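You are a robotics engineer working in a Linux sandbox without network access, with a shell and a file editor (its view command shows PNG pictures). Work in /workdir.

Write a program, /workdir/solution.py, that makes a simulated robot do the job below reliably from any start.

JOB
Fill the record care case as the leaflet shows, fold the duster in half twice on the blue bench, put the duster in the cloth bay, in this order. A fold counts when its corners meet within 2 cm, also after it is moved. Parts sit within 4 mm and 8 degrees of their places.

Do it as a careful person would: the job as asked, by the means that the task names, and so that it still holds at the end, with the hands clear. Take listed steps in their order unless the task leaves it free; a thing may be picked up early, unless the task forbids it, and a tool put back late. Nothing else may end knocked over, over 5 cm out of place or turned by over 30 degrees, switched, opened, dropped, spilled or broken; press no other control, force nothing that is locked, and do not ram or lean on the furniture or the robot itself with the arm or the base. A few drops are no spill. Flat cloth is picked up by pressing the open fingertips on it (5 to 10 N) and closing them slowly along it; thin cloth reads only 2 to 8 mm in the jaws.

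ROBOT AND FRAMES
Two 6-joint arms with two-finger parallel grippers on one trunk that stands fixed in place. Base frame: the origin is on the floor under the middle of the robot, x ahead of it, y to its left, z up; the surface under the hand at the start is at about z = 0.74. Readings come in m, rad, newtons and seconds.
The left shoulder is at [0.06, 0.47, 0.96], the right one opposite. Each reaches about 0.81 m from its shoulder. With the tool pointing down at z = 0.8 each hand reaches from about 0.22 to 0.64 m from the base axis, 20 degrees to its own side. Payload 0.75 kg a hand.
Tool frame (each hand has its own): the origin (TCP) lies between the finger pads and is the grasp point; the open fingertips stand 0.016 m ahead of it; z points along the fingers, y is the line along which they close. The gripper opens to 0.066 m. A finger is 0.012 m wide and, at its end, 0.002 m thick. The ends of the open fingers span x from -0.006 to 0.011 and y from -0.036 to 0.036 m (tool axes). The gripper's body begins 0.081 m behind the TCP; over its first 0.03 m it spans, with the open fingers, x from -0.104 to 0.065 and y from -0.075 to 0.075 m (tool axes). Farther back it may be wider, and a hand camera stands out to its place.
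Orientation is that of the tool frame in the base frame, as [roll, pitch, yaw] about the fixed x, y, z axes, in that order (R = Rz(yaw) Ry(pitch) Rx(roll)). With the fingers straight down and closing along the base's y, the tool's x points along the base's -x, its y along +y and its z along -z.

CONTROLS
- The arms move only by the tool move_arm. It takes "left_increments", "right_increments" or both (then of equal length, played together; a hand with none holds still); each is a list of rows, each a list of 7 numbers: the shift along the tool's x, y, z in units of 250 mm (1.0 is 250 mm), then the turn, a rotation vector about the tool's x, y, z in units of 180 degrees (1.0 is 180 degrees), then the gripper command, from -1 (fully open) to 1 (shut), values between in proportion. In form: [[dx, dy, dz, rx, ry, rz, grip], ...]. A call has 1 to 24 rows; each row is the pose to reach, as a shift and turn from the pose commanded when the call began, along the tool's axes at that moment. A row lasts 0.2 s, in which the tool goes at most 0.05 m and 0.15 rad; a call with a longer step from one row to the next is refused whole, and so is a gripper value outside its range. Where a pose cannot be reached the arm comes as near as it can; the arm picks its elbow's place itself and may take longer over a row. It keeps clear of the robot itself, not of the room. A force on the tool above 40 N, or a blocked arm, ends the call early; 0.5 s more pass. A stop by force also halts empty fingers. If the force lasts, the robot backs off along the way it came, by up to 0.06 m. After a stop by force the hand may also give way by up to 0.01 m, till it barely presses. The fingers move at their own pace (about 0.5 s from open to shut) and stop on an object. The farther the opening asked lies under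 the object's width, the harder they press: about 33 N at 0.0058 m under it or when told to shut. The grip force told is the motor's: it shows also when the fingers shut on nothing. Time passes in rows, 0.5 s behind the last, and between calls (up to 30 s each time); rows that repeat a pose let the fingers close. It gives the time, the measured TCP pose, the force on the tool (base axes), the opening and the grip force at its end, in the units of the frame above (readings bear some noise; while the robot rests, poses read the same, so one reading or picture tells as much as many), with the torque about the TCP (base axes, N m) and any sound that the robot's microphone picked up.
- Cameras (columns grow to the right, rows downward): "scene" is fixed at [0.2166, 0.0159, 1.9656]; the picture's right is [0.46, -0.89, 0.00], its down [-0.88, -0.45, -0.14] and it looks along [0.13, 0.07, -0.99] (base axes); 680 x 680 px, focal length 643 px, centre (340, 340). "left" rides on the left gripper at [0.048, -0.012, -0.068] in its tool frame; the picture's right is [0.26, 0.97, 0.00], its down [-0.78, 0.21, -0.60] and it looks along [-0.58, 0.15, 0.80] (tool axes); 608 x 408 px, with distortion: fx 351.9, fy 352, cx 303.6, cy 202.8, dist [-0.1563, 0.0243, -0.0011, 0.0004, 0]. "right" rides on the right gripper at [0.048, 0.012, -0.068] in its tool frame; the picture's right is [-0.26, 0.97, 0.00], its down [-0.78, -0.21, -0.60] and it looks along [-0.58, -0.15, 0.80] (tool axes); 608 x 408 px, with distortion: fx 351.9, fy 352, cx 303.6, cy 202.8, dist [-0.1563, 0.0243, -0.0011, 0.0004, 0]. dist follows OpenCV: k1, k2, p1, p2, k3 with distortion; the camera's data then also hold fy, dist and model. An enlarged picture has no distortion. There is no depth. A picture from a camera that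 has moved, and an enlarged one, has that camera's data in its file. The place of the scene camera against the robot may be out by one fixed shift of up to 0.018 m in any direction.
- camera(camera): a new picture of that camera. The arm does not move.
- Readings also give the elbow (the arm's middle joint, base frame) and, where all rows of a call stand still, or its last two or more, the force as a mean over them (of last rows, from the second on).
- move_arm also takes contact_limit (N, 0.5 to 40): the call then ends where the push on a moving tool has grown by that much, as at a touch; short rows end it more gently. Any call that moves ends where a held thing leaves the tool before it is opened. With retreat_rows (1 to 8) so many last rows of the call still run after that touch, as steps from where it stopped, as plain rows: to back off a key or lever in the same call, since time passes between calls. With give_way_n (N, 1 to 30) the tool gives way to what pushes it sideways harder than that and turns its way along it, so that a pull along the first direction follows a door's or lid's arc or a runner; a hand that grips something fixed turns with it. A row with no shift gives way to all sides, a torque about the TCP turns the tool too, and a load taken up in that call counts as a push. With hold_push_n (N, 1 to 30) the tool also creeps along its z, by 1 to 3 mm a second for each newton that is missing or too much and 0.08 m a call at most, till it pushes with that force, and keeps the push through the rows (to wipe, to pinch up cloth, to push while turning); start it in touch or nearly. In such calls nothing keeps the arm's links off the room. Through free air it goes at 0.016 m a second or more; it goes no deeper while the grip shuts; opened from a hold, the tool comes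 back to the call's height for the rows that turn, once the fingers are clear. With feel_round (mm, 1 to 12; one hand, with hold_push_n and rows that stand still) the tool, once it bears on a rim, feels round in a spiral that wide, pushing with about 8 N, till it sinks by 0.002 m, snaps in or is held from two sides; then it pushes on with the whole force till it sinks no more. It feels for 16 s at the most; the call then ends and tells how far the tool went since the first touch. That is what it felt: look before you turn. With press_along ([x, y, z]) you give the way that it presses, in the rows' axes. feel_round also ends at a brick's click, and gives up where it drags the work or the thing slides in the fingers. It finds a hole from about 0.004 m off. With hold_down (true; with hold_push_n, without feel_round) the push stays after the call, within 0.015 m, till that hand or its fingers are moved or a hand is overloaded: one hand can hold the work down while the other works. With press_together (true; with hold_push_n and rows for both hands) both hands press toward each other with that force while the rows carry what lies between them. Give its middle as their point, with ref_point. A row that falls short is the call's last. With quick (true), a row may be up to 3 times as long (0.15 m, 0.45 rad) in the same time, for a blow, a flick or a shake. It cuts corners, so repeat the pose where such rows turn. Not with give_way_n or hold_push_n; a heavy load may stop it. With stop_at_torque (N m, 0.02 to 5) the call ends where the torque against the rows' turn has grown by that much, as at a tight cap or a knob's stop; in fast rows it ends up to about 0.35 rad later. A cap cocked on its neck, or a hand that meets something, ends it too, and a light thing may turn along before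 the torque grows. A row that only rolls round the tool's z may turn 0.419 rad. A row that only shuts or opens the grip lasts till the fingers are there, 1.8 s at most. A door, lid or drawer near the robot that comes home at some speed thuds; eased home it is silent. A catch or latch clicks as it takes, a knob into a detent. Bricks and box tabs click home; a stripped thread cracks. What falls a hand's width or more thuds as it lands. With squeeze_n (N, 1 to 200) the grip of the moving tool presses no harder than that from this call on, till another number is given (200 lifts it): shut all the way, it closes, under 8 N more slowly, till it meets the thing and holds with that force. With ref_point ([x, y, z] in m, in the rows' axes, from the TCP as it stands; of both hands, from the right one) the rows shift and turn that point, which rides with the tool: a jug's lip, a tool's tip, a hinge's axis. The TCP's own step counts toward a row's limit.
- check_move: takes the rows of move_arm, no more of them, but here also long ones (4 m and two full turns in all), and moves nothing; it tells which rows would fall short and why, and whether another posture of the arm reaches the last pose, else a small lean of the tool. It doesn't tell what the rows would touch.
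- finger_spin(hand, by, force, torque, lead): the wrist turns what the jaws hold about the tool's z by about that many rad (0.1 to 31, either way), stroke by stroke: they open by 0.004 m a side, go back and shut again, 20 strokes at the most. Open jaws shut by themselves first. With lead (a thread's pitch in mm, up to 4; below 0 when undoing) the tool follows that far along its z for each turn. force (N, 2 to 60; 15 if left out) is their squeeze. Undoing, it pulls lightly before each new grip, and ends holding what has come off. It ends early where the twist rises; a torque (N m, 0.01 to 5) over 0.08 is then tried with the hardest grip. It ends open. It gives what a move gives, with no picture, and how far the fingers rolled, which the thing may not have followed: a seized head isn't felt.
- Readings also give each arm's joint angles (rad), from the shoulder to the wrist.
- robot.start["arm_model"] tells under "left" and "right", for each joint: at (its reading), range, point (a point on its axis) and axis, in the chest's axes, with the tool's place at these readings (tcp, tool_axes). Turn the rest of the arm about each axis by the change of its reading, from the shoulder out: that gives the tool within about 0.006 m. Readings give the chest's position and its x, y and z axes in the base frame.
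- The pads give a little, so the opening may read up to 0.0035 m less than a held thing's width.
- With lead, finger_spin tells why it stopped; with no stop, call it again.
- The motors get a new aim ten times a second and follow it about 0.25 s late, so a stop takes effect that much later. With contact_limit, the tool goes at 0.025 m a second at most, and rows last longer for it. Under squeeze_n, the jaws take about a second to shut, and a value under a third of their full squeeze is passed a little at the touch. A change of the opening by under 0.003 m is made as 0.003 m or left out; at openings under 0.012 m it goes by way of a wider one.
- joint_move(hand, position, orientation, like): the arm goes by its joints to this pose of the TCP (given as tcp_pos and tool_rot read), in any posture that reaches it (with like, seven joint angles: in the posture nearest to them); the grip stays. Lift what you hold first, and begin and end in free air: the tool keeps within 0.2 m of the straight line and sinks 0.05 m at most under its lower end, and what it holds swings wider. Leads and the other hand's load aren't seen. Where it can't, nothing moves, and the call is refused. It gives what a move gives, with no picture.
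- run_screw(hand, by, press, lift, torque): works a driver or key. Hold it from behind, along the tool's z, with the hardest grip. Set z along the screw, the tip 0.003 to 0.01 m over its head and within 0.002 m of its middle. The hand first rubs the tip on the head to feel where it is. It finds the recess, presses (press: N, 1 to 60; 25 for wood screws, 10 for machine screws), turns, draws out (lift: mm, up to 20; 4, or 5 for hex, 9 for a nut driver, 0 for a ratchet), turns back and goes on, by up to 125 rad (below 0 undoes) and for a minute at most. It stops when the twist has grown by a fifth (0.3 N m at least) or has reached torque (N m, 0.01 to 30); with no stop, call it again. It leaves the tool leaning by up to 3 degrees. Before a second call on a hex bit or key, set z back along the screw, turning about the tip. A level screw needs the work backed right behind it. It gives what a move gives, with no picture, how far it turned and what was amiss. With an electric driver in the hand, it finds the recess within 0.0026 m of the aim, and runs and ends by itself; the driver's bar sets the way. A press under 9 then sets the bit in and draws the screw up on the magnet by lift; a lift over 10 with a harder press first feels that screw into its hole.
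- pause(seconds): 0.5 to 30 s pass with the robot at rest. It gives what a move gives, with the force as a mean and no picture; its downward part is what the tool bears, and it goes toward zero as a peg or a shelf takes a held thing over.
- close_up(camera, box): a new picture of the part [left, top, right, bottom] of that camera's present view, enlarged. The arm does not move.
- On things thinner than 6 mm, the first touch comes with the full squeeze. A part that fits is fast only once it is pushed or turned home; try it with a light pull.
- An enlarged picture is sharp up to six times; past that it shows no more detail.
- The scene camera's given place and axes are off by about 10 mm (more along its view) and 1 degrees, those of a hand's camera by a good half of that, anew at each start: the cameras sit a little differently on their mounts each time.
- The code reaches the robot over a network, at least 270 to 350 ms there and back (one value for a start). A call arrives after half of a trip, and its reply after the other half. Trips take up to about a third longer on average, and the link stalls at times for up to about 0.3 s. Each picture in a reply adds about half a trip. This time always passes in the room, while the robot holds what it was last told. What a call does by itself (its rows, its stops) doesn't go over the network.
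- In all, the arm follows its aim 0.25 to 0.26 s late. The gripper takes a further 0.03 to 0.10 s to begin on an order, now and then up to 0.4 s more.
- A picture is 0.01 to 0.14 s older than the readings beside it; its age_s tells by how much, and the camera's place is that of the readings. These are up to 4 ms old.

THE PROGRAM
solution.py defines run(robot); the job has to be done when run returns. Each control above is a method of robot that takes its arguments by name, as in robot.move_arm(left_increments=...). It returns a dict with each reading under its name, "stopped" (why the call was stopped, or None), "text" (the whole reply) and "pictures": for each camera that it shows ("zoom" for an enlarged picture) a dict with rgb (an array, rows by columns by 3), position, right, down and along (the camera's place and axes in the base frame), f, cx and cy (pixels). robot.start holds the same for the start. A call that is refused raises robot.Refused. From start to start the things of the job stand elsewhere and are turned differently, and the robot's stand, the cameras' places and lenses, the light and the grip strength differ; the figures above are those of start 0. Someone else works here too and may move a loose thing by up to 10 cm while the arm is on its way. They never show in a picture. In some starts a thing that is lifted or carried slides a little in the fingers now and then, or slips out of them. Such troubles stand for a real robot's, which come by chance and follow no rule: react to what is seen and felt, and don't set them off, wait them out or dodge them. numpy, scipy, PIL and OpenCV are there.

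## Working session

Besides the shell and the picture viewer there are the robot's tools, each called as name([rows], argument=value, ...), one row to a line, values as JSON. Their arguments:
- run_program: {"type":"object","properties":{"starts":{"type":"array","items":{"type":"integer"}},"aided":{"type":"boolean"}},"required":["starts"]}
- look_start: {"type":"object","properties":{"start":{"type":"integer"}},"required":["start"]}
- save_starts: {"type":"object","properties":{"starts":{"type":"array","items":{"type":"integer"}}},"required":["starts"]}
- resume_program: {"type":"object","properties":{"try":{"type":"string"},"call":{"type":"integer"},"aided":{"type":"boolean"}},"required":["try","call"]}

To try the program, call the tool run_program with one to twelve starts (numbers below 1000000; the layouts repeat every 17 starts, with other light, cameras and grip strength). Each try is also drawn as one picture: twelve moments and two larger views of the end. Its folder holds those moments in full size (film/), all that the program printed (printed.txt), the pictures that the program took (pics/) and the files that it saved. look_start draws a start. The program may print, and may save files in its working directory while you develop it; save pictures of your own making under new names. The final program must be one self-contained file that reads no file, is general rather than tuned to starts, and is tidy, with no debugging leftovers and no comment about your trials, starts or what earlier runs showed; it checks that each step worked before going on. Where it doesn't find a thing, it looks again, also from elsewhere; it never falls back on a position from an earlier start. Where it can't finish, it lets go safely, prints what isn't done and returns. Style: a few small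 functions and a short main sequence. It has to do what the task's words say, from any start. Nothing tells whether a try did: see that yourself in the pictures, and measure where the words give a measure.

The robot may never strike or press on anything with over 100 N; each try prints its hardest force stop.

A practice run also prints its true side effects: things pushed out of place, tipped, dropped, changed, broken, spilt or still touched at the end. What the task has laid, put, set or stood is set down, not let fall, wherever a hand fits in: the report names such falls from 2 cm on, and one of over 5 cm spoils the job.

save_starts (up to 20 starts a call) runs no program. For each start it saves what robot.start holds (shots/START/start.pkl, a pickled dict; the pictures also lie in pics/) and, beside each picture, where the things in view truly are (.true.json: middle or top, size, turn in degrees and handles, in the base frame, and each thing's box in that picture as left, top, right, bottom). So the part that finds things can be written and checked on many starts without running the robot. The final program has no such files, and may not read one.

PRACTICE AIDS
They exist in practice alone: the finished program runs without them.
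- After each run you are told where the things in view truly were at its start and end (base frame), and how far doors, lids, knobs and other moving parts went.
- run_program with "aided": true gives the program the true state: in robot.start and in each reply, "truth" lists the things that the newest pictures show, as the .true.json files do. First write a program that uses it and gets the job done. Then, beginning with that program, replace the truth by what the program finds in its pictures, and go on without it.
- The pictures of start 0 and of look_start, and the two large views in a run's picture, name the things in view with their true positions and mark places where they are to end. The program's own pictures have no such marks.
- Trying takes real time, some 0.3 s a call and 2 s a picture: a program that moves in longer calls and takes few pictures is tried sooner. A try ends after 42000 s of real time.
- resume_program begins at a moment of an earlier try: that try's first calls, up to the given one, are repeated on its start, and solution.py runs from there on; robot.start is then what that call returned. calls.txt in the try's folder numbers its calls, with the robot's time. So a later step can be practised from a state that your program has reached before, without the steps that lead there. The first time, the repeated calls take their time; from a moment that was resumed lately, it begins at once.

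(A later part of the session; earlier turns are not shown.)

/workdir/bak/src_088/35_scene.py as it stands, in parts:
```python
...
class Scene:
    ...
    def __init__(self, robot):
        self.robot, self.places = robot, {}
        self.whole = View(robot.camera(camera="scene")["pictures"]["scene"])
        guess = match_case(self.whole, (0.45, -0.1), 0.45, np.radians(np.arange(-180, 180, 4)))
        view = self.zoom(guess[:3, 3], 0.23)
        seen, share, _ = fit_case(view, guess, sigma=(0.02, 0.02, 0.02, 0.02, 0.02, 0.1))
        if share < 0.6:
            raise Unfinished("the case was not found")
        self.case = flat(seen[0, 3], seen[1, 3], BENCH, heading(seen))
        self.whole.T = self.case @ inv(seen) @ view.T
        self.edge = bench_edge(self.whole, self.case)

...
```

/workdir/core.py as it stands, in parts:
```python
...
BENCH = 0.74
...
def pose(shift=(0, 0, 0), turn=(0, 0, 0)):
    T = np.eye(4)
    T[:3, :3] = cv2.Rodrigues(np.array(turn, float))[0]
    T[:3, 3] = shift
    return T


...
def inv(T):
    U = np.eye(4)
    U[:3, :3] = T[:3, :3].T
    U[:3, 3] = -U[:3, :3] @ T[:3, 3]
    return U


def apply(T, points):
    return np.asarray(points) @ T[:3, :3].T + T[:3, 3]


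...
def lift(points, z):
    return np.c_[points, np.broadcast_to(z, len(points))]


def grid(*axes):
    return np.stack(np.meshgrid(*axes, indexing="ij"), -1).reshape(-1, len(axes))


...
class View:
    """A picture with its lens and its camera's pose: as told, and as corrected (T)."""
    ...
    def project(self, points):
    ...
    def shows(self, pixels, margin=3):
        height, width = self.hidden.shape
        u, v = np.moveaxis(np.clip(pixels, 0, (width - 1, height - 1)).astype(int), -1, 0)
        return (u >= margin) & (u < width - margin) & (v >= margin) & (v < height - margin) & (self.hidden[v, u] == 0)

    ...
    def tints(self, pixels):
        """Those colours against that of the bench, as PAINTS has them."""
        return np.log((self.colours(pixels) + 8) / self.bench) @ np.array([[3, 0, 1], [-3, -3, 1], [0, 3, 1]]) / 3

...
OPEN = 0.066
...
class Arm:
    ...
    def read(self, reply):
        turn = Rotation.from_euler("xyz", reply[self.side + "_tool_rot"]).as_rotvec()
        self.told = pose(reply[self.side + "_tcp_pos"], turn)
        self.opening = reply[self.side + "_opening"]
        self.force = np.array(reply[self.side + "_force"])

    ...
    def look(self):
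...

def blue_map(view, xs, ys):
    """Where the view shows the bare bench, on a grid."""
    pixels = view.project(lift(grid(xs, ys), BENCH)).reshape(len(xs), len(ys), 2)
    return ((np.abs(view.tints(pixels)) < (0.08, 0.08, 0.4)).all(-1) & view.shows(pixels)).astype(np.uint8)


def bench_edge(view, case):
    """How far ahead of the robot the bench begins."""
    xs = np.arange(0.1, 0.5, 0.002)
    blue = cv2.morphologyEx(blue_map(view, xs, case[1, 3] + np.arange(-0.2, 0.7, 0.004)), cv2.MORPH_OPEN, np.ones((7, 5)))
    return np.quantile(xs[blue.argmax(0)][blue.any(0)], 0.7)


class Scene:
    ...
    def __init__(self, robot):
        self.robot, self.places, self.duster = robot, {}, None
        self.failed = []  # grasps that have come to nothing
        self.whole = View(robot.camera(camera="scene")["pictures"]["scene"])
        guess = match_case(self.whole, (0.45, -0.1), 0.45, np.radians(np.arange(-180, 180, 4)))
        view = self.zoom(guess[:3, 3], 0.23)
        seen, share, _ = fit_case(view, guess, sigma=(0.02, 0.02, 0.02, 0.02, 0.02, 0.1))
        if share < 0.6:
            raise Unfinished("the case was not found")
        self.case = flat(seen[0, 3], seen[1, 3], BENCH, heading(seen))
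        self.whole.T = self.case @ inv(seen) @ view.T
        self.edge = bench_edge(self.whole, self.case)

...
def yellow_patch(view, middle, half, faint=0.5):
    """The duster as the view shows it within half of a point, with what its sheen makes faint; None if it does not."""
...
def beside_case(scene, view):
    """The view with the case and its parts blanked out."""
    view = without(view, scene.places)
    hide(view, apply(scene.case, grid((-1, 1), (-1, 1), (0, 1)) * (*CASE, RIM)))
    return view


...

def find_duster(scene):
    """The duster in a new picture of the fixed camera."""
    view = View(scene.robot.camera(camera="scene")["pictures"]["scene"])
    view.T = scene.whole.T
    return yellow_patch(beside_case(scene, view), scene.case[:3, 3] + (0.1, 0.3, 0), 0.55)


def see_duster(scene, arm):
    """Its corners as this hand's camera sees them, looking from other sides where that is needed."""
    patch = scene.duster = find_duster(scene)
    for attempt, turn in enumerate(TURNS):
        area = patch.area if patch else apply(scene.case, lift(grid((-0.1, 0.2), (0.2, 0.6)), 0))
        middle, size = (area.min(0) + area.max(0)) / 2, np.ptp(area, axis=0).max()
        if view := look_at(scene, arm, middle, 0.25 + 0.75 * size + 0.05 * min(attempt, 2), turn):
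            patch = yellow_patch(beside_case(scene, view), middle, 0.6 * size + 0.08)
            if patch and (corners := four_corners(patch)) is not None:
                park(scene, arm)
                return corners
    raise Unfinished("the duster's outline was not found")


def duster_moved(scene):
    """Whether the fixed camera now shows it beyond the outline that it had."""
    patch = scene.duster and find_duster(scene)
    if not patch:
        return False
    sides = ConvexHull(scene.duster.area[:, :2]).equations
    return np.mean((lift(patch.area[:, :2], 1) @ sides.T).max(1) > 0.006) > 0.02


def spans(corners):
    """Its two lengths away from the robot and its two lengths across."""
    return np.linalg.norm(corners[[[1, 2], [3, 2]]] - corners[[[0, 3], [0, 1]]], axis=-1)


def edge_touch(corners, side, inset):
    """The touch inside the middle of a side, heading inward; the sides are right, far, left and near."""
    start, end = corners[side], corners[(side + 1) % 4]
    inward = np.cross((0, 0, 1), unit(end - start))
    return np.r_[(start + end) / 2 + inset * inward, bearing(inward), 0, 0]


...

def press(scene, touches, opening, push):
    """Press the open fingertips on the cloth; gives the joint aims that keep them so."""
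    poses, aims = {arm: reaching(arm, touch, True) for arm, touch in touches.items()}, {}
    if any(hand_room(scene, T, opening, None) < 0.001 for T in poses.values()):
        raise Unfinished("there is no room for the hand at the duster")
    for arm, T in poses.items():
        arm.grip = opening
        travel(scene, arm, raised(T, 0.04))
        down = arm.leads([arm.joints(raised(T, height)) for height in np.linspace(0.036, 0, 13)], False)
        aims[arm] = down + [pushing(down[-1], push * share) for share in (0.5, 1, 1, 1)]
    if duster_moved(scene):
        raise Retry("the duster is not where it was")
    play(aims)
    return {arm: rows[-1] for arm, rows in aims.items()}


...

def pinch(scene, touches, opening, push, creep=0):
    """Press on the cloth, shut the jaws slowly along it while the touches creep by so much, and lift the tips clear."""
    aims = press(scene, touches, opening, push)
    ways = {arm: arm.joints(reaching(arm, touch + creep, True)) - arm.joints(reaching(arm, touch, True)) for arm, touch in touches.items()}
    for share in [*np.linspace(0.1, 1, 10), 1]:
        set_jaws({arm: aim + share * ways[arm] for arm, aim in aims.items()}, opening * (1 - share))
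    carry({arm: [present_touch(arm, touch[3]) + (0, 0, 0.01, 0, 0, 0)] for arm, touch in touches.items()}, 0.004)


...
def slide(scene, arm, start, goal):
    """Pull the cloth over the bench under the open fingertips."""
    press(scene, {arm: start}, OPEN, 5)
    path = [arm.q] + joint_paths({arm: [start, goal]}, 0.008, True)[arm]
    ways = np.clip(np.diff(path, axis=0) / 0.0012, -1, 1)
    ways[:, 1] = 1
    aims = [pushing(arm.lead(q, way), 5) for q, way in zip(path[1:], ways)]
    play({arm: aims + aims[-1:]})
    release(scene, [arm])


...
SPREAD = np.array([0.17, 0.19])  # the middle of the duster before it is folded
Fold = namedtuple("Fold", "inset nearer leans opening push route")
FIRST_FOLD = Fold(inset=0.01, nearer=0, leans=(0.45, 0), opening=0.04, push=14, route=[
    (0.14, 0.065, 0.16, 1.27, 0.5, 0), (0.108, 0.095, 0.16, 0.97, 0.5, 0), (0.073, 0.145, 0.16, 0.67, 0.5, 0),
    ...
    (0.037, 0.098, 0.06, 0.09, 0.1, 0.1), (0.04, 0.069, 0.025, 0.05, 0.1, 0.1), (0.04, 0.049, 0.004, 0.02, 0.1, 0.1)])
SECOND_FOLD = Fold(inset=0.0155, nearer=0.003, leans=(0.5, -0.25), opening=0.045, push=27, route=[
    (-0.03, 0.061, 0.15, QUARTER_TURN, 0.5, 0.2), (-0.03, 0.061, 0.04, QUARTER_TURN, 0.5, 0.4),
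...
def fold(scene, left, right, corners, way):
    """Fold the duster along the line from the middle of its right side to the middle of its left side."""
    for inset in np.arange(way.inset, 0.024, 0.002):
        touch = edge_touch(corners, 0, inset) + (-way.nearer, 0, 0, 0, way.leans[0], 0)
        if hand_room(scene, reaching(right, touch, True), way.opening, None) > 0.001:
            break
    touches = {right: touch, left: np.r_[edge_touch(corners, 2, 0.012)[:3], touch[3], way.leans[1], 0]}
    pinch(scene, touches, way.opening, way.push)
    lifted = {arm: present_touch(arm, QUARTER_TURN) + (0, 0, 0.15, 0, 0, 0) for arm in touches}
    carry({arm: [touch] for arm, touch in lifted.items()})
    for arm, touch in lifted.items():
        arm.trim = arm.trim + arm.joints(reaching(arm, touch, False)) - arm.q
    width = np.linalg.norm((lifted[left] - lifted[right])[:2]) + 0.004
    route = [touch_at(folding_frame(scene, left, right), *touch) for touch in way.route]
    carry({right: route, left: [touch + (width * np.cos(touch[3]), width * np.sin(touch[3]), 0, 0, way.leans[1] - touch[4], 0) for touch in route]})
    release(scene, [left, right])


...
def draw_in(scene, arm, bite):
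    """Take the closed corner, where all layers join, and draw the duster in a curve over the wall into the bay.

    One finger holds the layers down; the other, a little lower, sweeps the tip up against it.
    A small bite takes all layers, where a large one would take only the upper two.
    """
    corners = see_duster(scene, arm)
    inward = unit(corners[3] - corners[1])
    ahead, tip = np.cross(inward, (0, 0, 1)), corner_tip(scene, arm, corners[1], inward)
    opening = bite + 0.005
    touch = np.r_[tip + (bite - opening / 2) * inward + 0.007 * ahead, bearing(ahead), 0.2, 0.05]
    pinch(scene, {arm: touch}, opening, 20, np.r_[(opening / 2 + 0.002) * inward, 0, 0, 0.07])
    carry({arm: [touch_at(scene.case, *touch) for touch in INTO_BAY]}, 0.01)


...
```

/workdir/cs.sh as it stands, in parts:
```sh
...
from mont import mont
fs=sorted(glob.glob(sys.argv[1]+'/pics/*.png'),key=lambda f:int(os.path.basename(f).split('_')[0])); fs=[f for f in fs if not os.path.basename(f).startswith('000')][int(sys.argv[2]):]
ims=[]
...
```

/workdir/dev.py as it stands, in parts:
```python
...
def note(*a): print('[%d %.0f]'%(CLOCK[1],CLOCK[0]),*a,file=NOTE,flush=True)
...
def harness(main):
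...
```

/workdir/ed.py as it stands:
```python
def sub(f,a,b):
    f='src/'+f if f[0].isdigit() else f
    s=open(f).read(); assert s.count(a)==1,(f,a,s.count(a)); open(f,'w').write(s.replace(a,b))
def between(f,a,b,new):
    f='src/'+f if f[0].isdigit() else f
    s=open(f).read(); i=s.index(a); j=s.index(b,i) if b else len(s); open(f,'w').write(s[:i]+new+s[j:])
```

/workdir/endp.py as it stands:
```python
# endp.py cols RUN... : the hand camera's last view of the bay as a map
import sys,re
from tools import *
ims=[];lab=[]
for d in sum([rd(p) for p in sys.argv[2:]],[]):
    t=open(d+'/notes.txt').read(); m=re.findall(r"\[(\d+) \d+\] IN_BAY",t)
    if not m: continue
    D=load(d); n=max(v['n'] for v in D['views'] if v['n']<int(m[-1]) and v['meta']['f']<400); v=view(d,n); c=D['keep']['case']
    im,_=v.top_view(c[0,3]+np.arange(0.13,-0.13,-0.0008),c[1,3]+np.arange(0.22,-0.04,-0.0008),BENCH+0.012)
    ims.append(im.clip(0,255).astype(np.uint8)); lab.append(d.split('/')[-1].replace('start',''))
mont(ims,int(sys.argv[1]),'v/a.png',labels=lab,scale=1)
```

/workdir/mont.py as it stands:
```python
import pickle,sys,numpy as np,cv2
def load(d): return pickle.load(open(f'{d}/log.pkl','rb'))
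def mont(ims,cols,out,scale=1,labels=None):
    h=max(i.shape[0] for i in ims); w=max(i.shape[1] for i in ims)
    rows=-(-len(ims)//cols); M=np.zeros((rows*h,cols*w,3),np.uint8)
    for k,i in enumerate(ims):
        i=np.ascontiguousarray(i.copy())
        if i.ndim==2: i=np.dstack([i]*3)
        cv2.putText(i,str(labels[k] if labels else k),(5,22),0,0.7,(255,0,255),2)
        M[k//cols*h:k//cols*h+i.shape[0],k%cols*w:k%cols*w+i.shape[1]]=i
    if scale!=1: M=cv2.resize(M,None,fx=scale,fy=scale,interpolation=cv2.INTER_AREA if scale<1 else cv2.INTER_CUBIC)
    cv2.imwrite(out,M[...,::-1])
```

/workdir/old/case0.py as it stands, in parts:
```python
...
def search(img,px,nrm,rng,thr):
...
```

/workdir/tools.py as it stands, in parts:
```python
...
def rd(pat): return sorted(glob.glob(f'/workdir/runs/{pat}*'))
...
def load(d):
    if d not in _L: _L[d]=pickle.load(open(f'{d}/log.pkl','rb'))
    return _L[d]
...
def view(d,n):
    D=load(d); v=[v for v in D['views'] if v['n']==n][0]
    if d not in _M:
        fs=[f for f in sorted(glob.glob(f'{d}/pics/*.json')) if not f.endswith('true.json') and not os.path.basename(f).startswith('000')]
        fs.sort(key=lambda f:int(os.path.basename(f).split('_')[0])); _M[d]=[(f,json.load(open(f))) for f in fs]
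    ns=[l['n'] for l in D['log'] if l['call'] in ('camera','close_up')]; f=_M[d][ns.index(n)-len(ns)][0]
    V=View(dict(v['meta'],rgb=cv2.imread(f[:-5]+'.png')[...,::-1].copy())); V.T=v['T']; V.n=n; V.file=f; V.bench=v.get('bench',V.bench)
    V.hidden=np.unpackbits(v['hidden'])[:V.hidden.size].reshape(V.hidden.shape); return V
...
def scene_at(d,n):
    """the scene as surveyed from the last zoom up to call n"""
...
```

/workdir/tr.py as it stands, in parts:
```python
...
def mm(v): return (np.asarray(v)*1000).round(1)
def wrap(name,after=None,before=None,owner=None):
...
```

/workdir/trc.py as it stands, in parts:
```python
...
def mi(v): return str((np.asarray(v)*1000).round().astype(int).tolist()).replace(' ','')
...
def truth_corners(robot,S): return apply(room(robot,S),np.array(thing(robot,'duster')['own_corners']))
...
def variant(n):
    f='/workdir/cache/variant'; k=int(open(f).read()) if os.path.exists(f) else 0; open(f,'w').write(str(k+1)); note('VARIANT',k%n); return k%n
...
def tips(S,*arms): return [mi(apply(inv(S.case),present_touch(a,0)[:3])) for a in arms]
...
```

```bash
cd /workdir; python3 - <<'E'
from ed import *
between('35_scene.py','def blue_map','def bench_edge','''def shows_bench(view, points):
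    """Whether the view shows the bare bench at a table of points."""
    pixels = view.project(points)
    return (np.abs(view.tints(pixels)) < (0.08, 0.08, 0.4)).all(-1) & view.shows(pixels)


def blue_map(view, xs, ys):
    return shows_bench(view, lift(grid(xs, ys), BENCH).reshape(len(xs), len(ys), 3)).astype(np.uint8)


''')
sub('35_scene.py','''        self.robot, self.places, self.duster = robot, {}, None
''','''        self.robot, self.places = robot, {}
''')
sub('35_scene.py','''        self.whole = View(robot.camera(camera="scene")["pictures"]["scene"])
''','''        self.whole = self.latest = View(robot.camera(camera="scene")["pictures"]["scene"])
''')
between('60_cloth.py','def find_duster','def see_duster','''def overview(scene):
    """A new picture of the fixed camera."""
    view = View(scene.robot.camera(camera="scene")["pictures"]["scene"])
    view.T = scene.whole.T
    return view


def find_duster(scene, view):
    return yellow_patch(beside_case(scene, view), scene.case[:3, 3] + (0.1, 0.3, 0), 0.55)


''')
sub('60_cloth.py','''    patch = scene.duster = find_duster(scene)
''','''    scene.latest = overview(scene)
    patch = find_duster(scene, scene.latest)
''')
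between('60_cloth.py','def duster_moved','def spans','''def duster_moved(scene):
    """Whether the fixed camera now shows it where the bench was bare, or bare bench where it was."""
    views = scene.latest, overview(scene)
    patches = [find_duster(scene, view) for view in views]
    return any(patch and shows_bench(view, patch.area[None, ::3]).mean() > 0.02 for patch, view in zip(patches, views[::-1]))


''')
sub('60_cloth.py','Fold = namedtuple("Fold", "inset nearer leans opening push route")','Fold = namedtuple("Fold", "insets nearer leans opening pushes route")')
sub('60_cloth.py','inset=0.01, nearer=0, leans=(0.45, 0), opening=0.04, push=14,','insets=(0.01, 0.012), nearer=(0.004, 0.004), leans=(0.45, 0), opening=0.04, pushes=(14, 14),')
sub('60_cloth.py','inset=0.0155, nearer=0.003, leans=(0.5, -0.25), opening=0.045, push=27,','insets=(0.018, 0.012), nearer=(0.003, 0.001), leans=(0.5, -0.25), opening=0.045, pushes=(22, 14),')
sub('60_cloth.py','''    for inset in np.arange(way.inset, 0.024, 0.002):
        touch = edge_touch(corners, 0, inset) + (-way.nearer, 0, 0, 0, way.leans[0], 0)''','''    for inset in way.insets[0] + np.arange(0, 0.013, 0.002):
        touch = edge_touch(corners, 0, inset) + (-way.nearer[0], 0, 0, 0, way.leans[0], 0)''')
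sub('60_cloth.py','''np.r_[edge_touch(corners, 2, 0.012)[:3], touch[3], way.leans[1], 0]}
    pinch(scene, touches, way.opening, way.push)''','''np.r_[edge_touch(corners, 2, way.insets[1])[:3] - (way.nearer[1], 0, 0), touch[3], way.leans[1], 0]}
    pinch(scene, touches, way.opening, way.pushes)''')
sub('60_cloth.py','def press(scene, touches, opening, push):','def press(scene, touches, opening, pushes):')
sub('60_cloth.py','    for arm, T in poses.items():\n        arm.grip = opening','    for (arm, T), push in zip(poses.items(), pushes):\n        arm.grip = opening')
sub('60_cloth.py','def pinch(scene, touches, opening, push, creep=0):','def pinch(scene, touches, opening, pushes, creep=0):')
sub('60_cloth.py','aims = press(scene, touches, opening, push)','aims = press(scene, touches, opening, pushes)')
sub('60_cloth.py','press(scene, {arm: start}, OPEN, 5)','press(scene, {arm: start}, OPEN, [5])')
sub('60_cloth.py','opening, 20, np.r_','opening, [20], np.r_')
E
cat > e63.py <<'E'

def peek(S,label,*arms):
    for a in arms: a.look()
    S.robot.camera(camera='scene'); note('PEEK',label,[(a.side[0],mm(a.opening).item(),a.force[2].item()) for a in arms],*tips(S,*arms),mi(apply(inv(S.case),truth_corners(S.robot,S))[:,:2]))
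wrap('press',lambda r,S,t,o,p: len(t)==2 and o>0.042 and peek(S,'pressed',*t))
wrap('pinch',lambda r,S,t,o,p,c=0: len(t)==2 and o>0.042 and peek(S,'shut',*t))
def _v(S,arms):
    global FIRST_FOLD
    FIRST_FOLD=FIRST_FOLD._replace(nearer=[(0.0035,0.0035),(0.005,0.005)][variant(2)])
wrap('fold_twice',before=_v)
wrap('stow',lambda r,S,arms: note('DONE'))
run=harness(run)
E
./build.sh tr.py trc.py e63.py; cat > t49.py <<'E'
from tools import *
import core
d=rd('145_start1704')[0]; D=load(d)
S,V=scene_at(d,47)
a,b=view(d,48),view(d,57)
for v in (a,b): v.T=S.whole.T; v.hidden[:]=0
S.latest=a; core.overview=lambda s:b
print(duster_moved(S))
for s in (0.003,0.006,0.01,0.02):
    b.T=pose((s,0,0))@S.whole.T; print(s,duster_moved(S))
E
python3 t49.py
```

```text
False
0.003 False
0.006 False
0.01 True
0.02 True
```

run_program(starts=[128,129,130,131,132,133,134,135], aided=true)

```text
start 128: the program ran to its end; ended at 1031 s after 439 calls; force stops 0; side effects: none; picture: runs/146_start128/film.png
truly, at the start (base frame, m): wash bottle middle [0.633, -0.164, 0.788], turned -69.0 degrees; stylus fluid bottle middle [0.695, -0.207, 0.771], turned -76.0 degrees; stylus brush middle [0.576, -0.209, 0.761], turned -60.0 degrees; record weight middle [0.642, -0.058, 0.762], turned -104.0 degrees; single adapter middle [0.543, -0.126, 0.754], turned -114.0 degrees; bubble level middle [0.549, -0.278, 0.753], turned -62.0 degrees; record brush middle [0.564, 0.064, 0.755], turned -78.0 degrees; spare stylus pod middle [0.644, -0.343, 0.756], turned -113.0 degrees; duster middle [0.47, 0.271, 0.742], its own corners [[0.301, 0.39, 0.741], [0.341, 0.115, 0.741], [0.637, 0.146, 0.741], [0.594, 0.438, 0.741]], 98% lying open; blue bench top [0.625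, 0.1, 0.74], turned -90.0 degrees; cloth bay top [0.4, -0.071, 0.746], turned -90.0 degrees
truly, at the end (base frame, m): wash bottle middle [0.466, -0.202, 0.794], turned -24.0 degrees; stylus fluid bottle middle [0.467, -0.257, 0.777], turned -30.0 degrees; stylus brush middle [0.467, -0.309, 0.767], turned 1.0 degrees; record weight middle [0.401, -0.204, 0.768], turned -74.0 degrees; single adapter middle [0.401, -0.263, 0.76], turned -54.0 degrees; bubble level middle [0.399, -0.312, 0.759], turned 29.0 degrees; record brush middle [0.334, -0.225, 0.761], turned -90.0 degrees; spare stylus pod middle [0.333, -0.309, 0.762], turned 180.0 degrees; duster middle [0.396, -0.067, 0.751], its own corners [[0.455, 0.012, 0.747], [0.453, 0.012, 0.749], [0.453, 0.013, 0.748], [0.449, 0.014, 0.747]], 25% lying open; blue bench top [0.625, 0.1, 0.74], turned -90.0 degrees; cloth bay top [0.4, -0.071, 0.746], turned -90.0 degrees

start 129: the program ran to its end; ended at 900 s after 367 calls; force stops 0; side effects: none; picture: runs/146_start129/film.png
truly, at the start (base frame, m): wash bottle middle [0.626, -0.09, 0.788], turned -96.0 degrees; stylus fluid bottle middle [0.606, -0.249, 0.771], turned -94.0 degrees; stylus brush middle [0.486, -0.365, 0.761], turned -86.0 degrees; record weight middle [0.555, -0.09, 0.762], turned -82.0 degrees; single adapter middle [0.629, -0.157, 0.754], turned -88.0 degrees; bubble level middle [0.549, -0.235, 0.753], turned -74.0 degrees; record brush middle [0.542, 0.041, 0.755], turned -88.0 degrees; spare stylus pod middle [0.611, -0.318, 0.756], turned -96.0 degrees; duster middle [0.47, 0.271, 0.742], its own corners [[0.301, 0.39, 0.741], [0.341, 0.115, 0.741], [0.637, 0.146, 0.741], [0.594, 0.438, 0.741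]], 98% lying open; blue bench top [0.625, 0.1, 0.74], turned -90.0 degrees; cloth bay top [0.4, -0.071, 0.746], turned -90.0 degrees; record care case middle [0.4, -0.155, 0.755], turned -90.0 degrees
truly, at the end (base frame, m): wash bottle middle [0.466, -0.201, 0.794], turned -51.0 degrees; stylus fluid bottle middle [0.467, -0.256, 0.777], turned -108.0 degrees; stylus brush middle [0.467, -0.308, 0.767], turned -85.0 degrees; record weight middle [0.401, -0.203, 0.768], turned -51.0 degrees; single adapter middle [0.401, -0.263, 0.76], turned 153.0 degrees; bubble level middle [0.4, -0.312, 0.759], turned 20.0 degrees; record brush middle [0.335, -0.225, 0.761], turned -90.0 degrees; spare stylus pod middle [0.335, -0.308, 0.762], turned 0.0 degrees; duster middle [0.344, 0.155, 0.746], its own corners [[0.273, 0.209, 0.741], [0.27, 0.213, 0.743], [0.285, 0.239, 0.741], [0.254, 0.205, 0.741]], 26% lying open; blue bench top [0.625, 0.1, 0.74], turned -90.0 degrees; cloth bay top [0.4, -0.071, 0.746], turned -90.0 degrees
Stopped: the duster's corners do not meet. Not done: fold the duster twice; put the duster in its bay.

start 130: the program ran to its end; ended at 1132 s after 463 calls; force stops 0; side effects: none; picture: runs/146_start130/film.png
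truly, at the start (base frame, m): wash bottle middle [0.615, -0.135, 0.788], turned -82.0 degrees; stylus fluid bottle middle [0.616, -0.207, 0.771], turned -72.0 degrees; stylus brush middle [0.572, -0.339, 0.761], turned -104.0 degrees; record weight middle [0.55, -0.083, 0.762], turned -79.0 degrees; single adapter middle [0.558, -0.165, 0.754], turned -93.0 degrees; bubble level middle [0.545, -0.278, 0.753], turned -67.0 degrees; record brush middle [0.564, 0.022, 0.755], turned -92.0 degrees; spare stylus pod middle [0.611, -0.286, 0.756], turned -49.0 degrees; duster middle [0.47, 0.271, 0.742], its own corners [[0.301, 0.39, 0.741], [0.341, 0.115, 0.741], [0.637, 0.146, 0.741], [0.594, 0.439, 0.741]], 98% lying open; blue bench top [0.625, 0.1, 0.74], turned -90.0 degrees; cloth bay top [0.4, -0.071, 0.746], turned -90.0 degrees; record care case middle [0.4, -0.155, 0.755], turned -90.0 degrees
truly, at the end (base frame, m): wash bottle middle [0.465, -0.2, 0.794], turned -115.0 degrees; stylus fluid bottle middle [0.466, -0.256, 0.777], turned -117.0 degrees; stylus brush middle [0.466, -0.309, 0.767], turned -29.0 degrees; record weight middle [0.399, -0.203, 0.768], turned -34.0 degrees; single adapter middle [0.4, -0.264, 0.76], turned -33.0 degrees; bubble level middle [0.401, -0.313, 0.759], turned 8.0 degrees; record brush middle [0.334, -0.224, 0.761], turned -90.0 degrees; spare stylus pod middle [0.334, -0.308, 0.762], turned 0.0 degrees; duster middle [0.386, -0.047, 0.752], its own corners [[0.446, 0.026, 0.776], [0.43, 0.021, 0.773], [0.431, 0.022, 0.775], [0.443, 0.025, 0.776]], 25% lying open; blue bench top [0.625, 0.1, 0.74], turned -90.0 degrees; cloth bay top [0.4, -0.071, 0.746], turned -90.0 degrees

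start 131: the program ran to its end; ended at 912 s after 379 calls; force stops 0; side effects: none; picture: runs/146_start131/film.png
truly, at the start (base frame, m): wash bottle middle [0.63, -0.158, 0.788], turned -56.0 degrees; stylus fluid bottle middle [0.603, -0.237, 0.771], turned -107.0 degrees; stylus brush middle [0.643, -0.224, 0.761], turned -90.0 degrees; record weight middle [0.63, -0.063, 0.762], turned -98.0 degrees; single adapter middle [0.547, -0.183, 0.754], turned -65.0 degrees; bubble level middle [0.534, -0.263, 0.753], turned -95.0 degrees; record brush middle [0.571, 0.073, 0.755], turned -97.0 degrees; spare stylus pod middle [0.634, -0.31, 0.756], turned -86.0 degrees; duster middle [0.47, 0.271, 0.742], its own corners [[0.301, 0.39, 0.741], [0.341, 0.115, 0.741], [0.637, 0.146, 0.741], [0.594, 0.439, 0.741]], 98% lying open; blue bench top [0.625, 0.1, 0.74], turned -90.0 degrees; cloth bay top [0.4, -0.071, 0.746], turned -90.0 degrees; record care case middle [0.4, -0.155, 0.755], turned -90.0 degrees
truly, at the end (base frame, m): wash bottle middle [0.467, -0.201, 0.794], turned -10.0 degrees; stylus fluid bottle middle [0.467, -0.256, 0.777], turned -136.0 degrees; stylus brush middle [0.466, -0.309, 0.767], turned -29.0 degrees; record weight middle [0.399, -0.204, 0.768], turned -68.0 degrees; single adapter middle [0.402, -0.264, 0.76], turned 10.0 degrees; bubble level middle [0.4, -0.313, 0.759], turned -4.0 degrees; record brush middle [0.334, -0.225, 0.761], turned -90.0 degrees; spare stylus pod middle [0.335, -0.309, 0.762], turned 0.0 degrees; duster middle [0.325, 0.116, 0.744], its own corners [[0.273, 0.219, 0.741], [0.271, 0.216, 0.741], [0.221, 0.028, 0.72], [0.219, 0.078, 0.722]], 37% lying open; blue bench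 top [0.625, 0.1, 0.74], turned -90.0 degrees; cloth bay top [0.4, -0.071, 0.746], turned -90.0 degrees
Stopped: the duster's outline was not found. Not done: fold the duster twice; put the duster in its bay.

start 132: the program ran to its end; ended at 1054 s after 436 calls; force stops 0; side effects: none; picture: runs/146_start132/film.png
truly, at the start (base frame, m): wash bottle middle [0.638, -0.094, 0.788], turned -111.0 degrees; stylus fluid bottle middle [0.619, -0.221, 0.771], turned -73.0 degrees; stylus brush middle [0.531, -0.366, 0.761], turned -85.0 degrees; record weight middle [0.562, -0.07, 0.762], turned -89.0 degrees; single adapter middle [0.553, -0.191, 0.754], turned -86.0 degrees; bubble level middle [0.539, -0.275, 0.753], turned -87.0 degrees; record brush middle [0.565, 0.021, 0.755], turned -96.0 degrees; spare stylus pod middle [0.662, -0.292, 0.756], turned -109.0 degrees; duster middle [0.47, 0.271, 0.742], its own corners [[0.301, 0.39, 0.741], [0.341, 0.115, 0.741], [0.637, 0.146, 0.741], [0.594, 0.438, 0.741]], 98% lying open; blue bench top [0.625, 0.1, 0.74], turned -90.0 degrees; cloth bay top [0.4, -0.071, 0.746], turned -90.0 degrees; record care case middle [0.4, -0.155, 0.755], turned -90.0 degrees
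truly, at the end (base frame, m): wash bottle middle [0.464, -0.202, 0.794], turned -7.0 degrees; stylus fluid bottle middle [0.466, -0.258, 0.777], turned -119.0 degrees; stylus brush middle [0.465, -0.309, 0.767], turned 34.0 degrees; record weight middle [0.4, -0.204, 0.768], turned -60.0 degrees; single adapter middle [0.399, -0.265, 0.76], turned 17.0 degrees; bubble level middle [0.399, -0.314, 0.759], turned 1.0 degrees; record brush middle [0.334, -0.225, 0.761], turned -90.0 degrees; spare stylus pod middle [0.332, -0.309, 0.762], turned -180.0 degrees; duster middle [0.406, -0.07, 0.748], its own corners [[0.479, -0.002, 0.747], [0.479, -0.003, 0.749], [0.479, -0.002, 0.748], [0.478, -0.001, 0.747]], 26% lying open; blue bench top [0.625, 0.1, 0.74], turned -90.0 degrees; cloth bay top [0.4, -0.071, 0.746], turned -90.0 degrees

start 133: the program ran to its end; ended at 965 s after 392 calls; force stops 0; side effects: none; picture: runs/146_start133/film.png
truly, at the start (base frame, m): wash bottle middle [0.625, -0.058, 0.788], turned -72.0 degrees; stylus fluid bottle middle [0.605, -0.256, 0.771], turned -117.0 degrees; stylus brush middle [0.532, -0.353, 0.761], turned -94.0 degrees; record weight middle [0.547, -0.085, 0.762], turned -90.0 degrees; single adapter middle [0.579, -0.168, 0.754], turned -84.0 degrees; bubble level middle [0.556, -0.245, 0.753], turned -100.0 degrees; record brush middle [0.548, 0.014, 0.755], turned -105.0 degrees; spare stylus pod middle [0.616, -0.315, 0.756], turned -105.0 degrees; duster middle [0.47, 0.271, 0.742], its own corners [[0.301, 0.39, 0.741], [0.341, 0.115, 0.741], [0.637, 0.146, 0.741], [0.594, 0.439, 0.741]], 98% lying open; blue bench top [0.625, 0.1, 0.74], turned -90.0 degrees; cloth bay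 top [0.4, -0.071, 0.746], turned -90.0 degrees; record care case middle [0.4, -0.155, 0.755], turned -90.0 degrees
truly, at the end (base frame, m): wash bottle middle [0.467, -0.202, 0.794], turned 18.0 degrees; stylus fluid bottle middle [0.466, -0.256, 0.777], turned -147.0 degrees; stylus brush middle [0.467, -0.308, 0.767], turned 26.0 degrees; record weight middle [0.399, -0.204, 0.768], turned -60.0 degrees; single adapter middle [0.401, -0.264, 0.76], turned -24.0 degrees; bubble level middle [0.4, -0.313, 0.759], turned 6.0 degrees; record brush middle [0.334, -0.225, 0.761], turned -90.0 degrees; spare stylus pod middle [0.334, -0.308, 0.762], turned -90.0 degrees; duster middle [0.346, 0.122, 0.752], its own corners [[0.317, 0.238, 0.741], [0.272, 0.211, 0.741], [0.305, 0.075, 0.741], [0.387, 0.159, 0.741]], 30% lying open; blue bench top [0.625, 0.1, 0.74], turned -90.0 degrees; cloth bay top [0.4, -0.071, 0.746], turned -90.0 degrees
Stopped: the duster's outline was not found. Not done: fold the duster twice; put the duster in its bay.

start 134: the program ran to its end; ended at 1044 s after 441 calls; force stops 0; side effects: none; picture: runs/146_start134/film.png
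truly, at the start (base frame, m): wash bottle middle [0.535, -0.074, 0.788], turned -87.0 degrees; stylus fluid bottle middle [0.601, -0.242, 0.771], turned -55.0 degrees; stylus brush middle [0.53, -0.347, 0.761], turned -104.0 degrees; record weight middle [0.599, -0.072, 0.762], turned -87.0 degrees; single adapter middle [0.55, -0.168, 0.754], turned -98.0 degrees; bubble level middle [0.639, -0.189, 0.753], turned -92.0 degrees; record brush middle [0.595, 0.032, 0.755], turned -62.0 degrees; spare stylus pod middle [0.613, -0.309, 0.756], turned -64.0 degrees; duster middle [0.47, 0.271, 0.742], its own corners [[0.301, 0.39, 0.741], [0.341, 0.115, 0.741], [0.637, 0.146, 0.741], [0.594, 0.439, 0.741]], 98% lying open; blue bench top [0.625, 0.1, 0.74], turned -90.0 degrees; cloth bay top [0.4, -0.071, 0.746], turned -90.0 degrees; record care case middle [0.4, -0.155, 0.755], turned -90.0 degrees
truly, at the end (base frame, m): wash bottle middle [0.467, -0.2, 0.794], turned -103.0 degrees; stylus fluid bottle middle [0.466, -0.257, 0.777], turned -71.0 degrees; stylus brush middle [0.466, -0.31, 0.767], turned 10.0 degrees; record weight middle [0.401, -0.203, 0.768], turned -42.0 degrees; single adapter middle [0.4, -0.263, 0.76], turned -23.0 degrees; bubble level middle [0.4, -0.312, 0.759], turned 134.0 degrees; record brush middle [0.334, -0.226, 0.761], turned -90.0 degrees; spare stylus pod middle [0.334, -0.308, 0.762], turned 0.0 degrees; duster middle [0.388, -0.056, 0.755], its own corners [[0.387, 0.024, 0.761], [0.422, 0.016, 0.758], [0.443, 0.025, 0.775], [0.456, 0.024, 0.764]], 26% lying open; blue bench top [0.625, 0.1, 0.74], turned -90.0 degrees; cloth bay top [0.4, -0.071, 0.746], turned -90.0 degrees

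start 135: the program ran to its end; ended at 1089 s after 440 calls; force stops 0; side effects: none; picture: runs/146_start135/film.png
truly, at the start (base frame, m): wash bottle middle [0.649, -0.144, 0.788], turned -81.0 degrees; stylus fluid bottle middle [0.598, -0.219, 0.771], turned -103.0 degrees; stylus brush middle [0.595, -0.339, 0.761], turned -55.0 degrees; record weight middle [0.63, -0.061, 0.762], turned -107.0 degrees; single adapter middle [0.55, -0.141, 0.754], turned -84.0 degrees; bubble level middle [0.562, -0.269, 0.753], turned -77.0 degrees; record brush middle [0.574, 0.05, 0.755], turned -65.0 degrees; spare stylus pod middle [0.635, -0.287, 0.756], turned -115.0 degrees; duster middle [0.47, 0.271, 0.742], its own corners [[0.301, 0.39, 0.741], [0.341, 0.115, 0.741], [0.637, 0.146, 0.741], [0.594, 0.439, 0.741]], 98% lying open; blue bench top [0.625, 0.1, 0.74], turned -90.0 degrees; cloth bay top [0.4, -0.071, 0.746], turned -90.0 degrees; record care case middle [0.4, -0.155, 0.755], turned -90.0 degrees
truly, at the end (base frame, m): wash bottle middle [0.469, -0.201, 0.794], turned -21.0 degrees; stylus fluid bottle middle [0.471, -0.256, 0.777], turned -118.0 degrees; stylus brush middle [0.472, -0.308, 0.767], turned 34.0 degrees; record weight middle [0.404, -0.203, 0.768], turned -63.0 degrees; single adapter middle [0.403, -0.264, 0.76], turned -27.0 degrees; bubble level middle [0.404, -0.313, 0.759], turned -16.0 degrees; record brush middle [0.338, -0.224, 0.761], turned -89.0 degrees; spare stylus pod middle [0.339, -0.309, 0.762], turned 91.0 degrees; duster middle [0.384, -0.047, 0.752], its own corners [[0.454, 0.028, 0.774], [0.413, 0.026, 0.776], [0.413, 0.027, 0.775], [0.435, 0.026, 0.776]], 26% lying open;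 blue bench top [0.625, 0.1, 0.74], turned -90.0 degrees; cloth bay top [0.402, -0.071, 0.746], turned -89.0 degrees
```

```bash
cd /workdir; cat > pe.sh <<'E'
#!/bin/bash
for d in /workdir/runs/$1*; do echo "== $(basename $d) $(grep -o 'VARIANT.*' $d/notes.txt)"; sed -n '/LIFTED/,$p' $d/notes.txt | grep -E "PEEK|TRUE|\] tip|pinched \[\('r', [0-9.]+\)\]|RETRY" | sed -E "s/^\[([0-9]+) [0-9]+\]/\1/; s/[()']//g; s/, / /g; s/  +/ /g; s/TRUE //" | cut -c1-140; done
E
chmod +x pe.sh; ./pe.sh 146
```

```text
== 146_start128 VARIANT 0
337 released [[185,370,2],[-114,370,2],[-113,371,1],[186,368,1]] d [299 298 2 2 300 299] top 0.75
352 PEEK pressed [r 45.1 22.7 l 44.8 20.9] [34,241,2] [37,359,1] [[185,370],[-113,370],[-113,371],[186,368]]
369 PEEK shut [r 2.1 -2.1 l 2.4 -1.5] [36,240,12] [39,358,11] [[170,369],[-94,362],[-93,364],[172,367]]
384 released [[-126,377,1],[-129,376,3],[-129,378,2],[-129,373,1]] d [4 3 5 2 4 5] top 0.754
404 tip [-10,-1,0]
420 pinched [r 2.4]
431 released [[55,167,7],[53,167,9],[53,168,8],[49,169,7]] d [3 2 6 1 5 4] top 0.77
439 END [[55,167,7],[53,167,9],[53,168,8],[49,169,7]] d [3 2 6 1 5 4] top 0.77
== 146_start129 VARIANT 1
312 released [[173,368,2],[-125,352,1],[-116,371,1],[182,366,1]] d [298 289 9 21 307 298] top 0.76
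327 PEEK pressed [r 44.5 19.0 l 44.9 20.1] [30,238,2] [28,357,2] [[174,368],[-124,353],[-115,372],[182,365]]
345 PEEK shut [r 1.6 -0.8 l 2.0 -1.8] [29,237,7] [27,355,9] [[160,362],[-102,362],[-90,385],[173,357]]
360 released [[-127,364,1],[-130,368,3],[-115,394,1],[-146,360,1]] d [ 5 32 19 30 18 46] top 0.759
== 146_start130 VARIANT 0
355 released [[179,373,2],[-118,365,2],[-118,366,1],[179,371,1]] d [297 297 2 1 297 297] top 0.752
371 PEEK pressed [r 45.2 23.5 l 44.8 18.6] [33,239,2] [33,357,2] [[180,371],[-116,366],[-117,366],[180,370]]
391 PEEK shut [r 1.6 0.0 l 2.8 -1.9] [30,240,8] [32,356,9] [[164,367],[-97,370],[-98,371],[165,366]]
407 released [[-130,376,1],[-134,370,4],[-132,373,2],[-131,377,2]] d [8 4 2 4 8 4] top 0.753
427 tip [-7,0,0]
444 pinched [r 1.2]
455 released [[46,181,36],[30,176,33],[31,177,35],[43,180,36]] d [17 16 3 2 14 12] top 0.78
463 END [[46,181,36],[30,176,33],[31,177,35],[43,180,36]] d [17 16 3 2 14 12] top 0.78
== 146_start131 VARIANT 0
318 released [[181,376,2],[-117,369,1],[-116,372,1],[182,374,1]] d [298 297 2 3 299 298] top 0.744
334 PEEK pressed [r 45.2 22.0 l 44.6 18.9] [35,243,2] [33,363,1] [[181,376],[-117,368],[-116,372],[182,374]]
352 PEEK shut [r 1.6 -1.2 l 1.8 0.1] [29,243,6] [33,360,10] [[165,367],[-98,367],[-109,364],[178,357]]
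367 released [[-127,374,1],[-129,371,1],[-179,183,-20],[-181,233,-18]] d [ 4 199 152 196 149 50] top 0.76
== 146_start132 VARIANT 0
328 released [[183,378,2],[-115,367,2],[-115,366,1],[183,376,1]] d [298 298 2 1 298 298] top 0.75
344 PEEK pressed [r 45.0 23.3 l 44.6 18.8] [36,243,3] [34,361,2] [[183,377],[-114,367],[-115,366],[183,376]]
366 PEEK shut [r 2.3 -3.7 l 3.4 -2.0] [33,243,7] [35,360,9] [[168,372],[-97,368],[-98,368],[168,371]]
382 released [[-127,370,1],[-130,371,3],[-129,373,2],[-129,369,1]] d [4 4 2 2 3 4] top 0.753
402 tip [-10,0,0]
417 pinched [r 2.3]
428 released [[79,153,7],[79,152,9],[79,153,8],[78,154,7]] d [2 1 1 1 3 2] top 0.758
436 END [[79,153,7],[79,152,9],[79,153,8],[78,154,7]] d [2 1 1 1 3 2] top 0.758
== 146_start133 VARIANT 1
333 released [[183,375,2],[-115,368,1],[-114,370,1],[185,373,1]] d [298 297 3 2 300 299] top 0.75
348 PEEK pressed [r 44.8 22.1 l 45.2 19.5] [38,242,2] [36,359,1] [[183,374],[-115,368],[-114,370],[185,372]]
365 PEEK shut [r 1.5 0.2 l 1.9 0.5] [34,243,16] [38,355,13] [[151,381],[-95,369],[-95,371],[189,349]]
380 released [[-83,393,1],[-128,366,1],[-95,230,1],[-13,314,1]] d [ 52 163 106 140 126 117] top 0.782
== 146_start134 VARIANT 1
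336 released [[184,356,2],[-114,353,2],[-132,367,1],[166,392,1]] d [298 316 40 23 283 299] top 0.759
351 PEEK pressed [r 44.5 23.2 l 44.9 17.8] [34,247,2] [27,373,1] [[184,356],[-113,354],[-131,369],[166,392]]
371 PEEK shut [r 1.8 -0.9 l 1.9 -0.9] [31,243,5] [27,373,9] [[166,345],[-91,364],[-105,384],[145,389]]
386 released [[-134,326,1],[-124,357,2],[-126,394,1],[-115,398,1]] d [33 68 74 37 42 12] top 0.764
406 tip [-14,3,0]
422 pinched [r 1.6]
433 released [[-13,179,21],[22,171,18],[43,180,35],[56,179,24]] d [36 58 69 28 35 17] top 0.775
441 END [[-13,179,21],[22,171,18],[43,180,35],[56,179,24]] d [36 58 69 28 35 17] top 0.775
== 146_start135 VARIANT 1
333 released [[181,374,2],[-116,369,1],[-119,364,1],[180,372,1]] d [297 300 2 6 296 299] top 0.752
349 PEEK pressed [r 45.4 22.3 l 44.9 20.9] [32,240,2] [31,360,2] [[181,373],[-115,370],[-118,365],[180,372]]
367 PEEK shut [r 1.7 0.8 l 2.9 -2.2] [31,242,11] [33,358,11] [[164,370],[-93,374],[-98,371],[164,370]]
383 released [[-130,379,1],[-132,376,3],[-133,378,2],[-132,378,1]] d [4 3 2 2 3 1] top 0.751
403 tip [-7,-1,0]
421 pinched [r 1.5]
432 released [[54,182,34],[13,181,36],[13,182,35],[35,180,36]] d [41 41 19 1 22 22] top 0.776
440 END [[54,182,34],[13,181,36],[13,182,35],[35,180,36]] d [41 41 19 1 22 22] top 0.776
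```

```bash
cd /workdir
cat > cor.py <<'E'
# cor.py RUN... : corner views and the pinched corner
import sys,re
from tools import *
rows=[]
for d in sum([rd(p) for p in sys.argv[1:]],[]):
    t=open(d+'/notes.txt').read(); m=re.search(r"\[(\d+) \d+\] tip (\S+).*?\[(\d+) \d+\] pinched \[\('r', ([\d.]+)\)\]",t,re.S)
    if not m: continue
    D=load(d); ns=[v['n'] for v in D['views'] if v['n']<=int(m[1]) and v['meta']['f']<400][-2:]
    ims=[cv2.resize(view(d,n).rgb[60:260,230:430],(300,300),interpolation=cv2.INTER_CUBIC) for n in ns]
    calls=[l['n'] for l in D['log'] if l['call'] in ('camera','close_up')]
    fs=sorted([f for f in glob.glob(d+'/pics/*.png') if not os.path.basename(f).startswith('000')],key=lambda f:int(os.path.basename(f).split('_')[0]))
    ims.append(cv2.resize(cv2.imread(fs[calls.index(int(m[3])+1)-len(calls)])[...,::-1],(380,300),interpolation=cv2.INTER_AREA))
    rows.append((np.hstack(ims),d.split('/')[-1].replace('start','')+' '+m[2]+' '+m[4]))
mont([r[0] for r in rows],2,'v/a.png',labels=[r[1] for r in rows],scale=1)
E
python3 cor.py 146_start128 146_start130 146_start132 146_start135 144_start116 144_start117 144_start118 144_start122 144_start125 144_start127
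```

```text
(no output)
```

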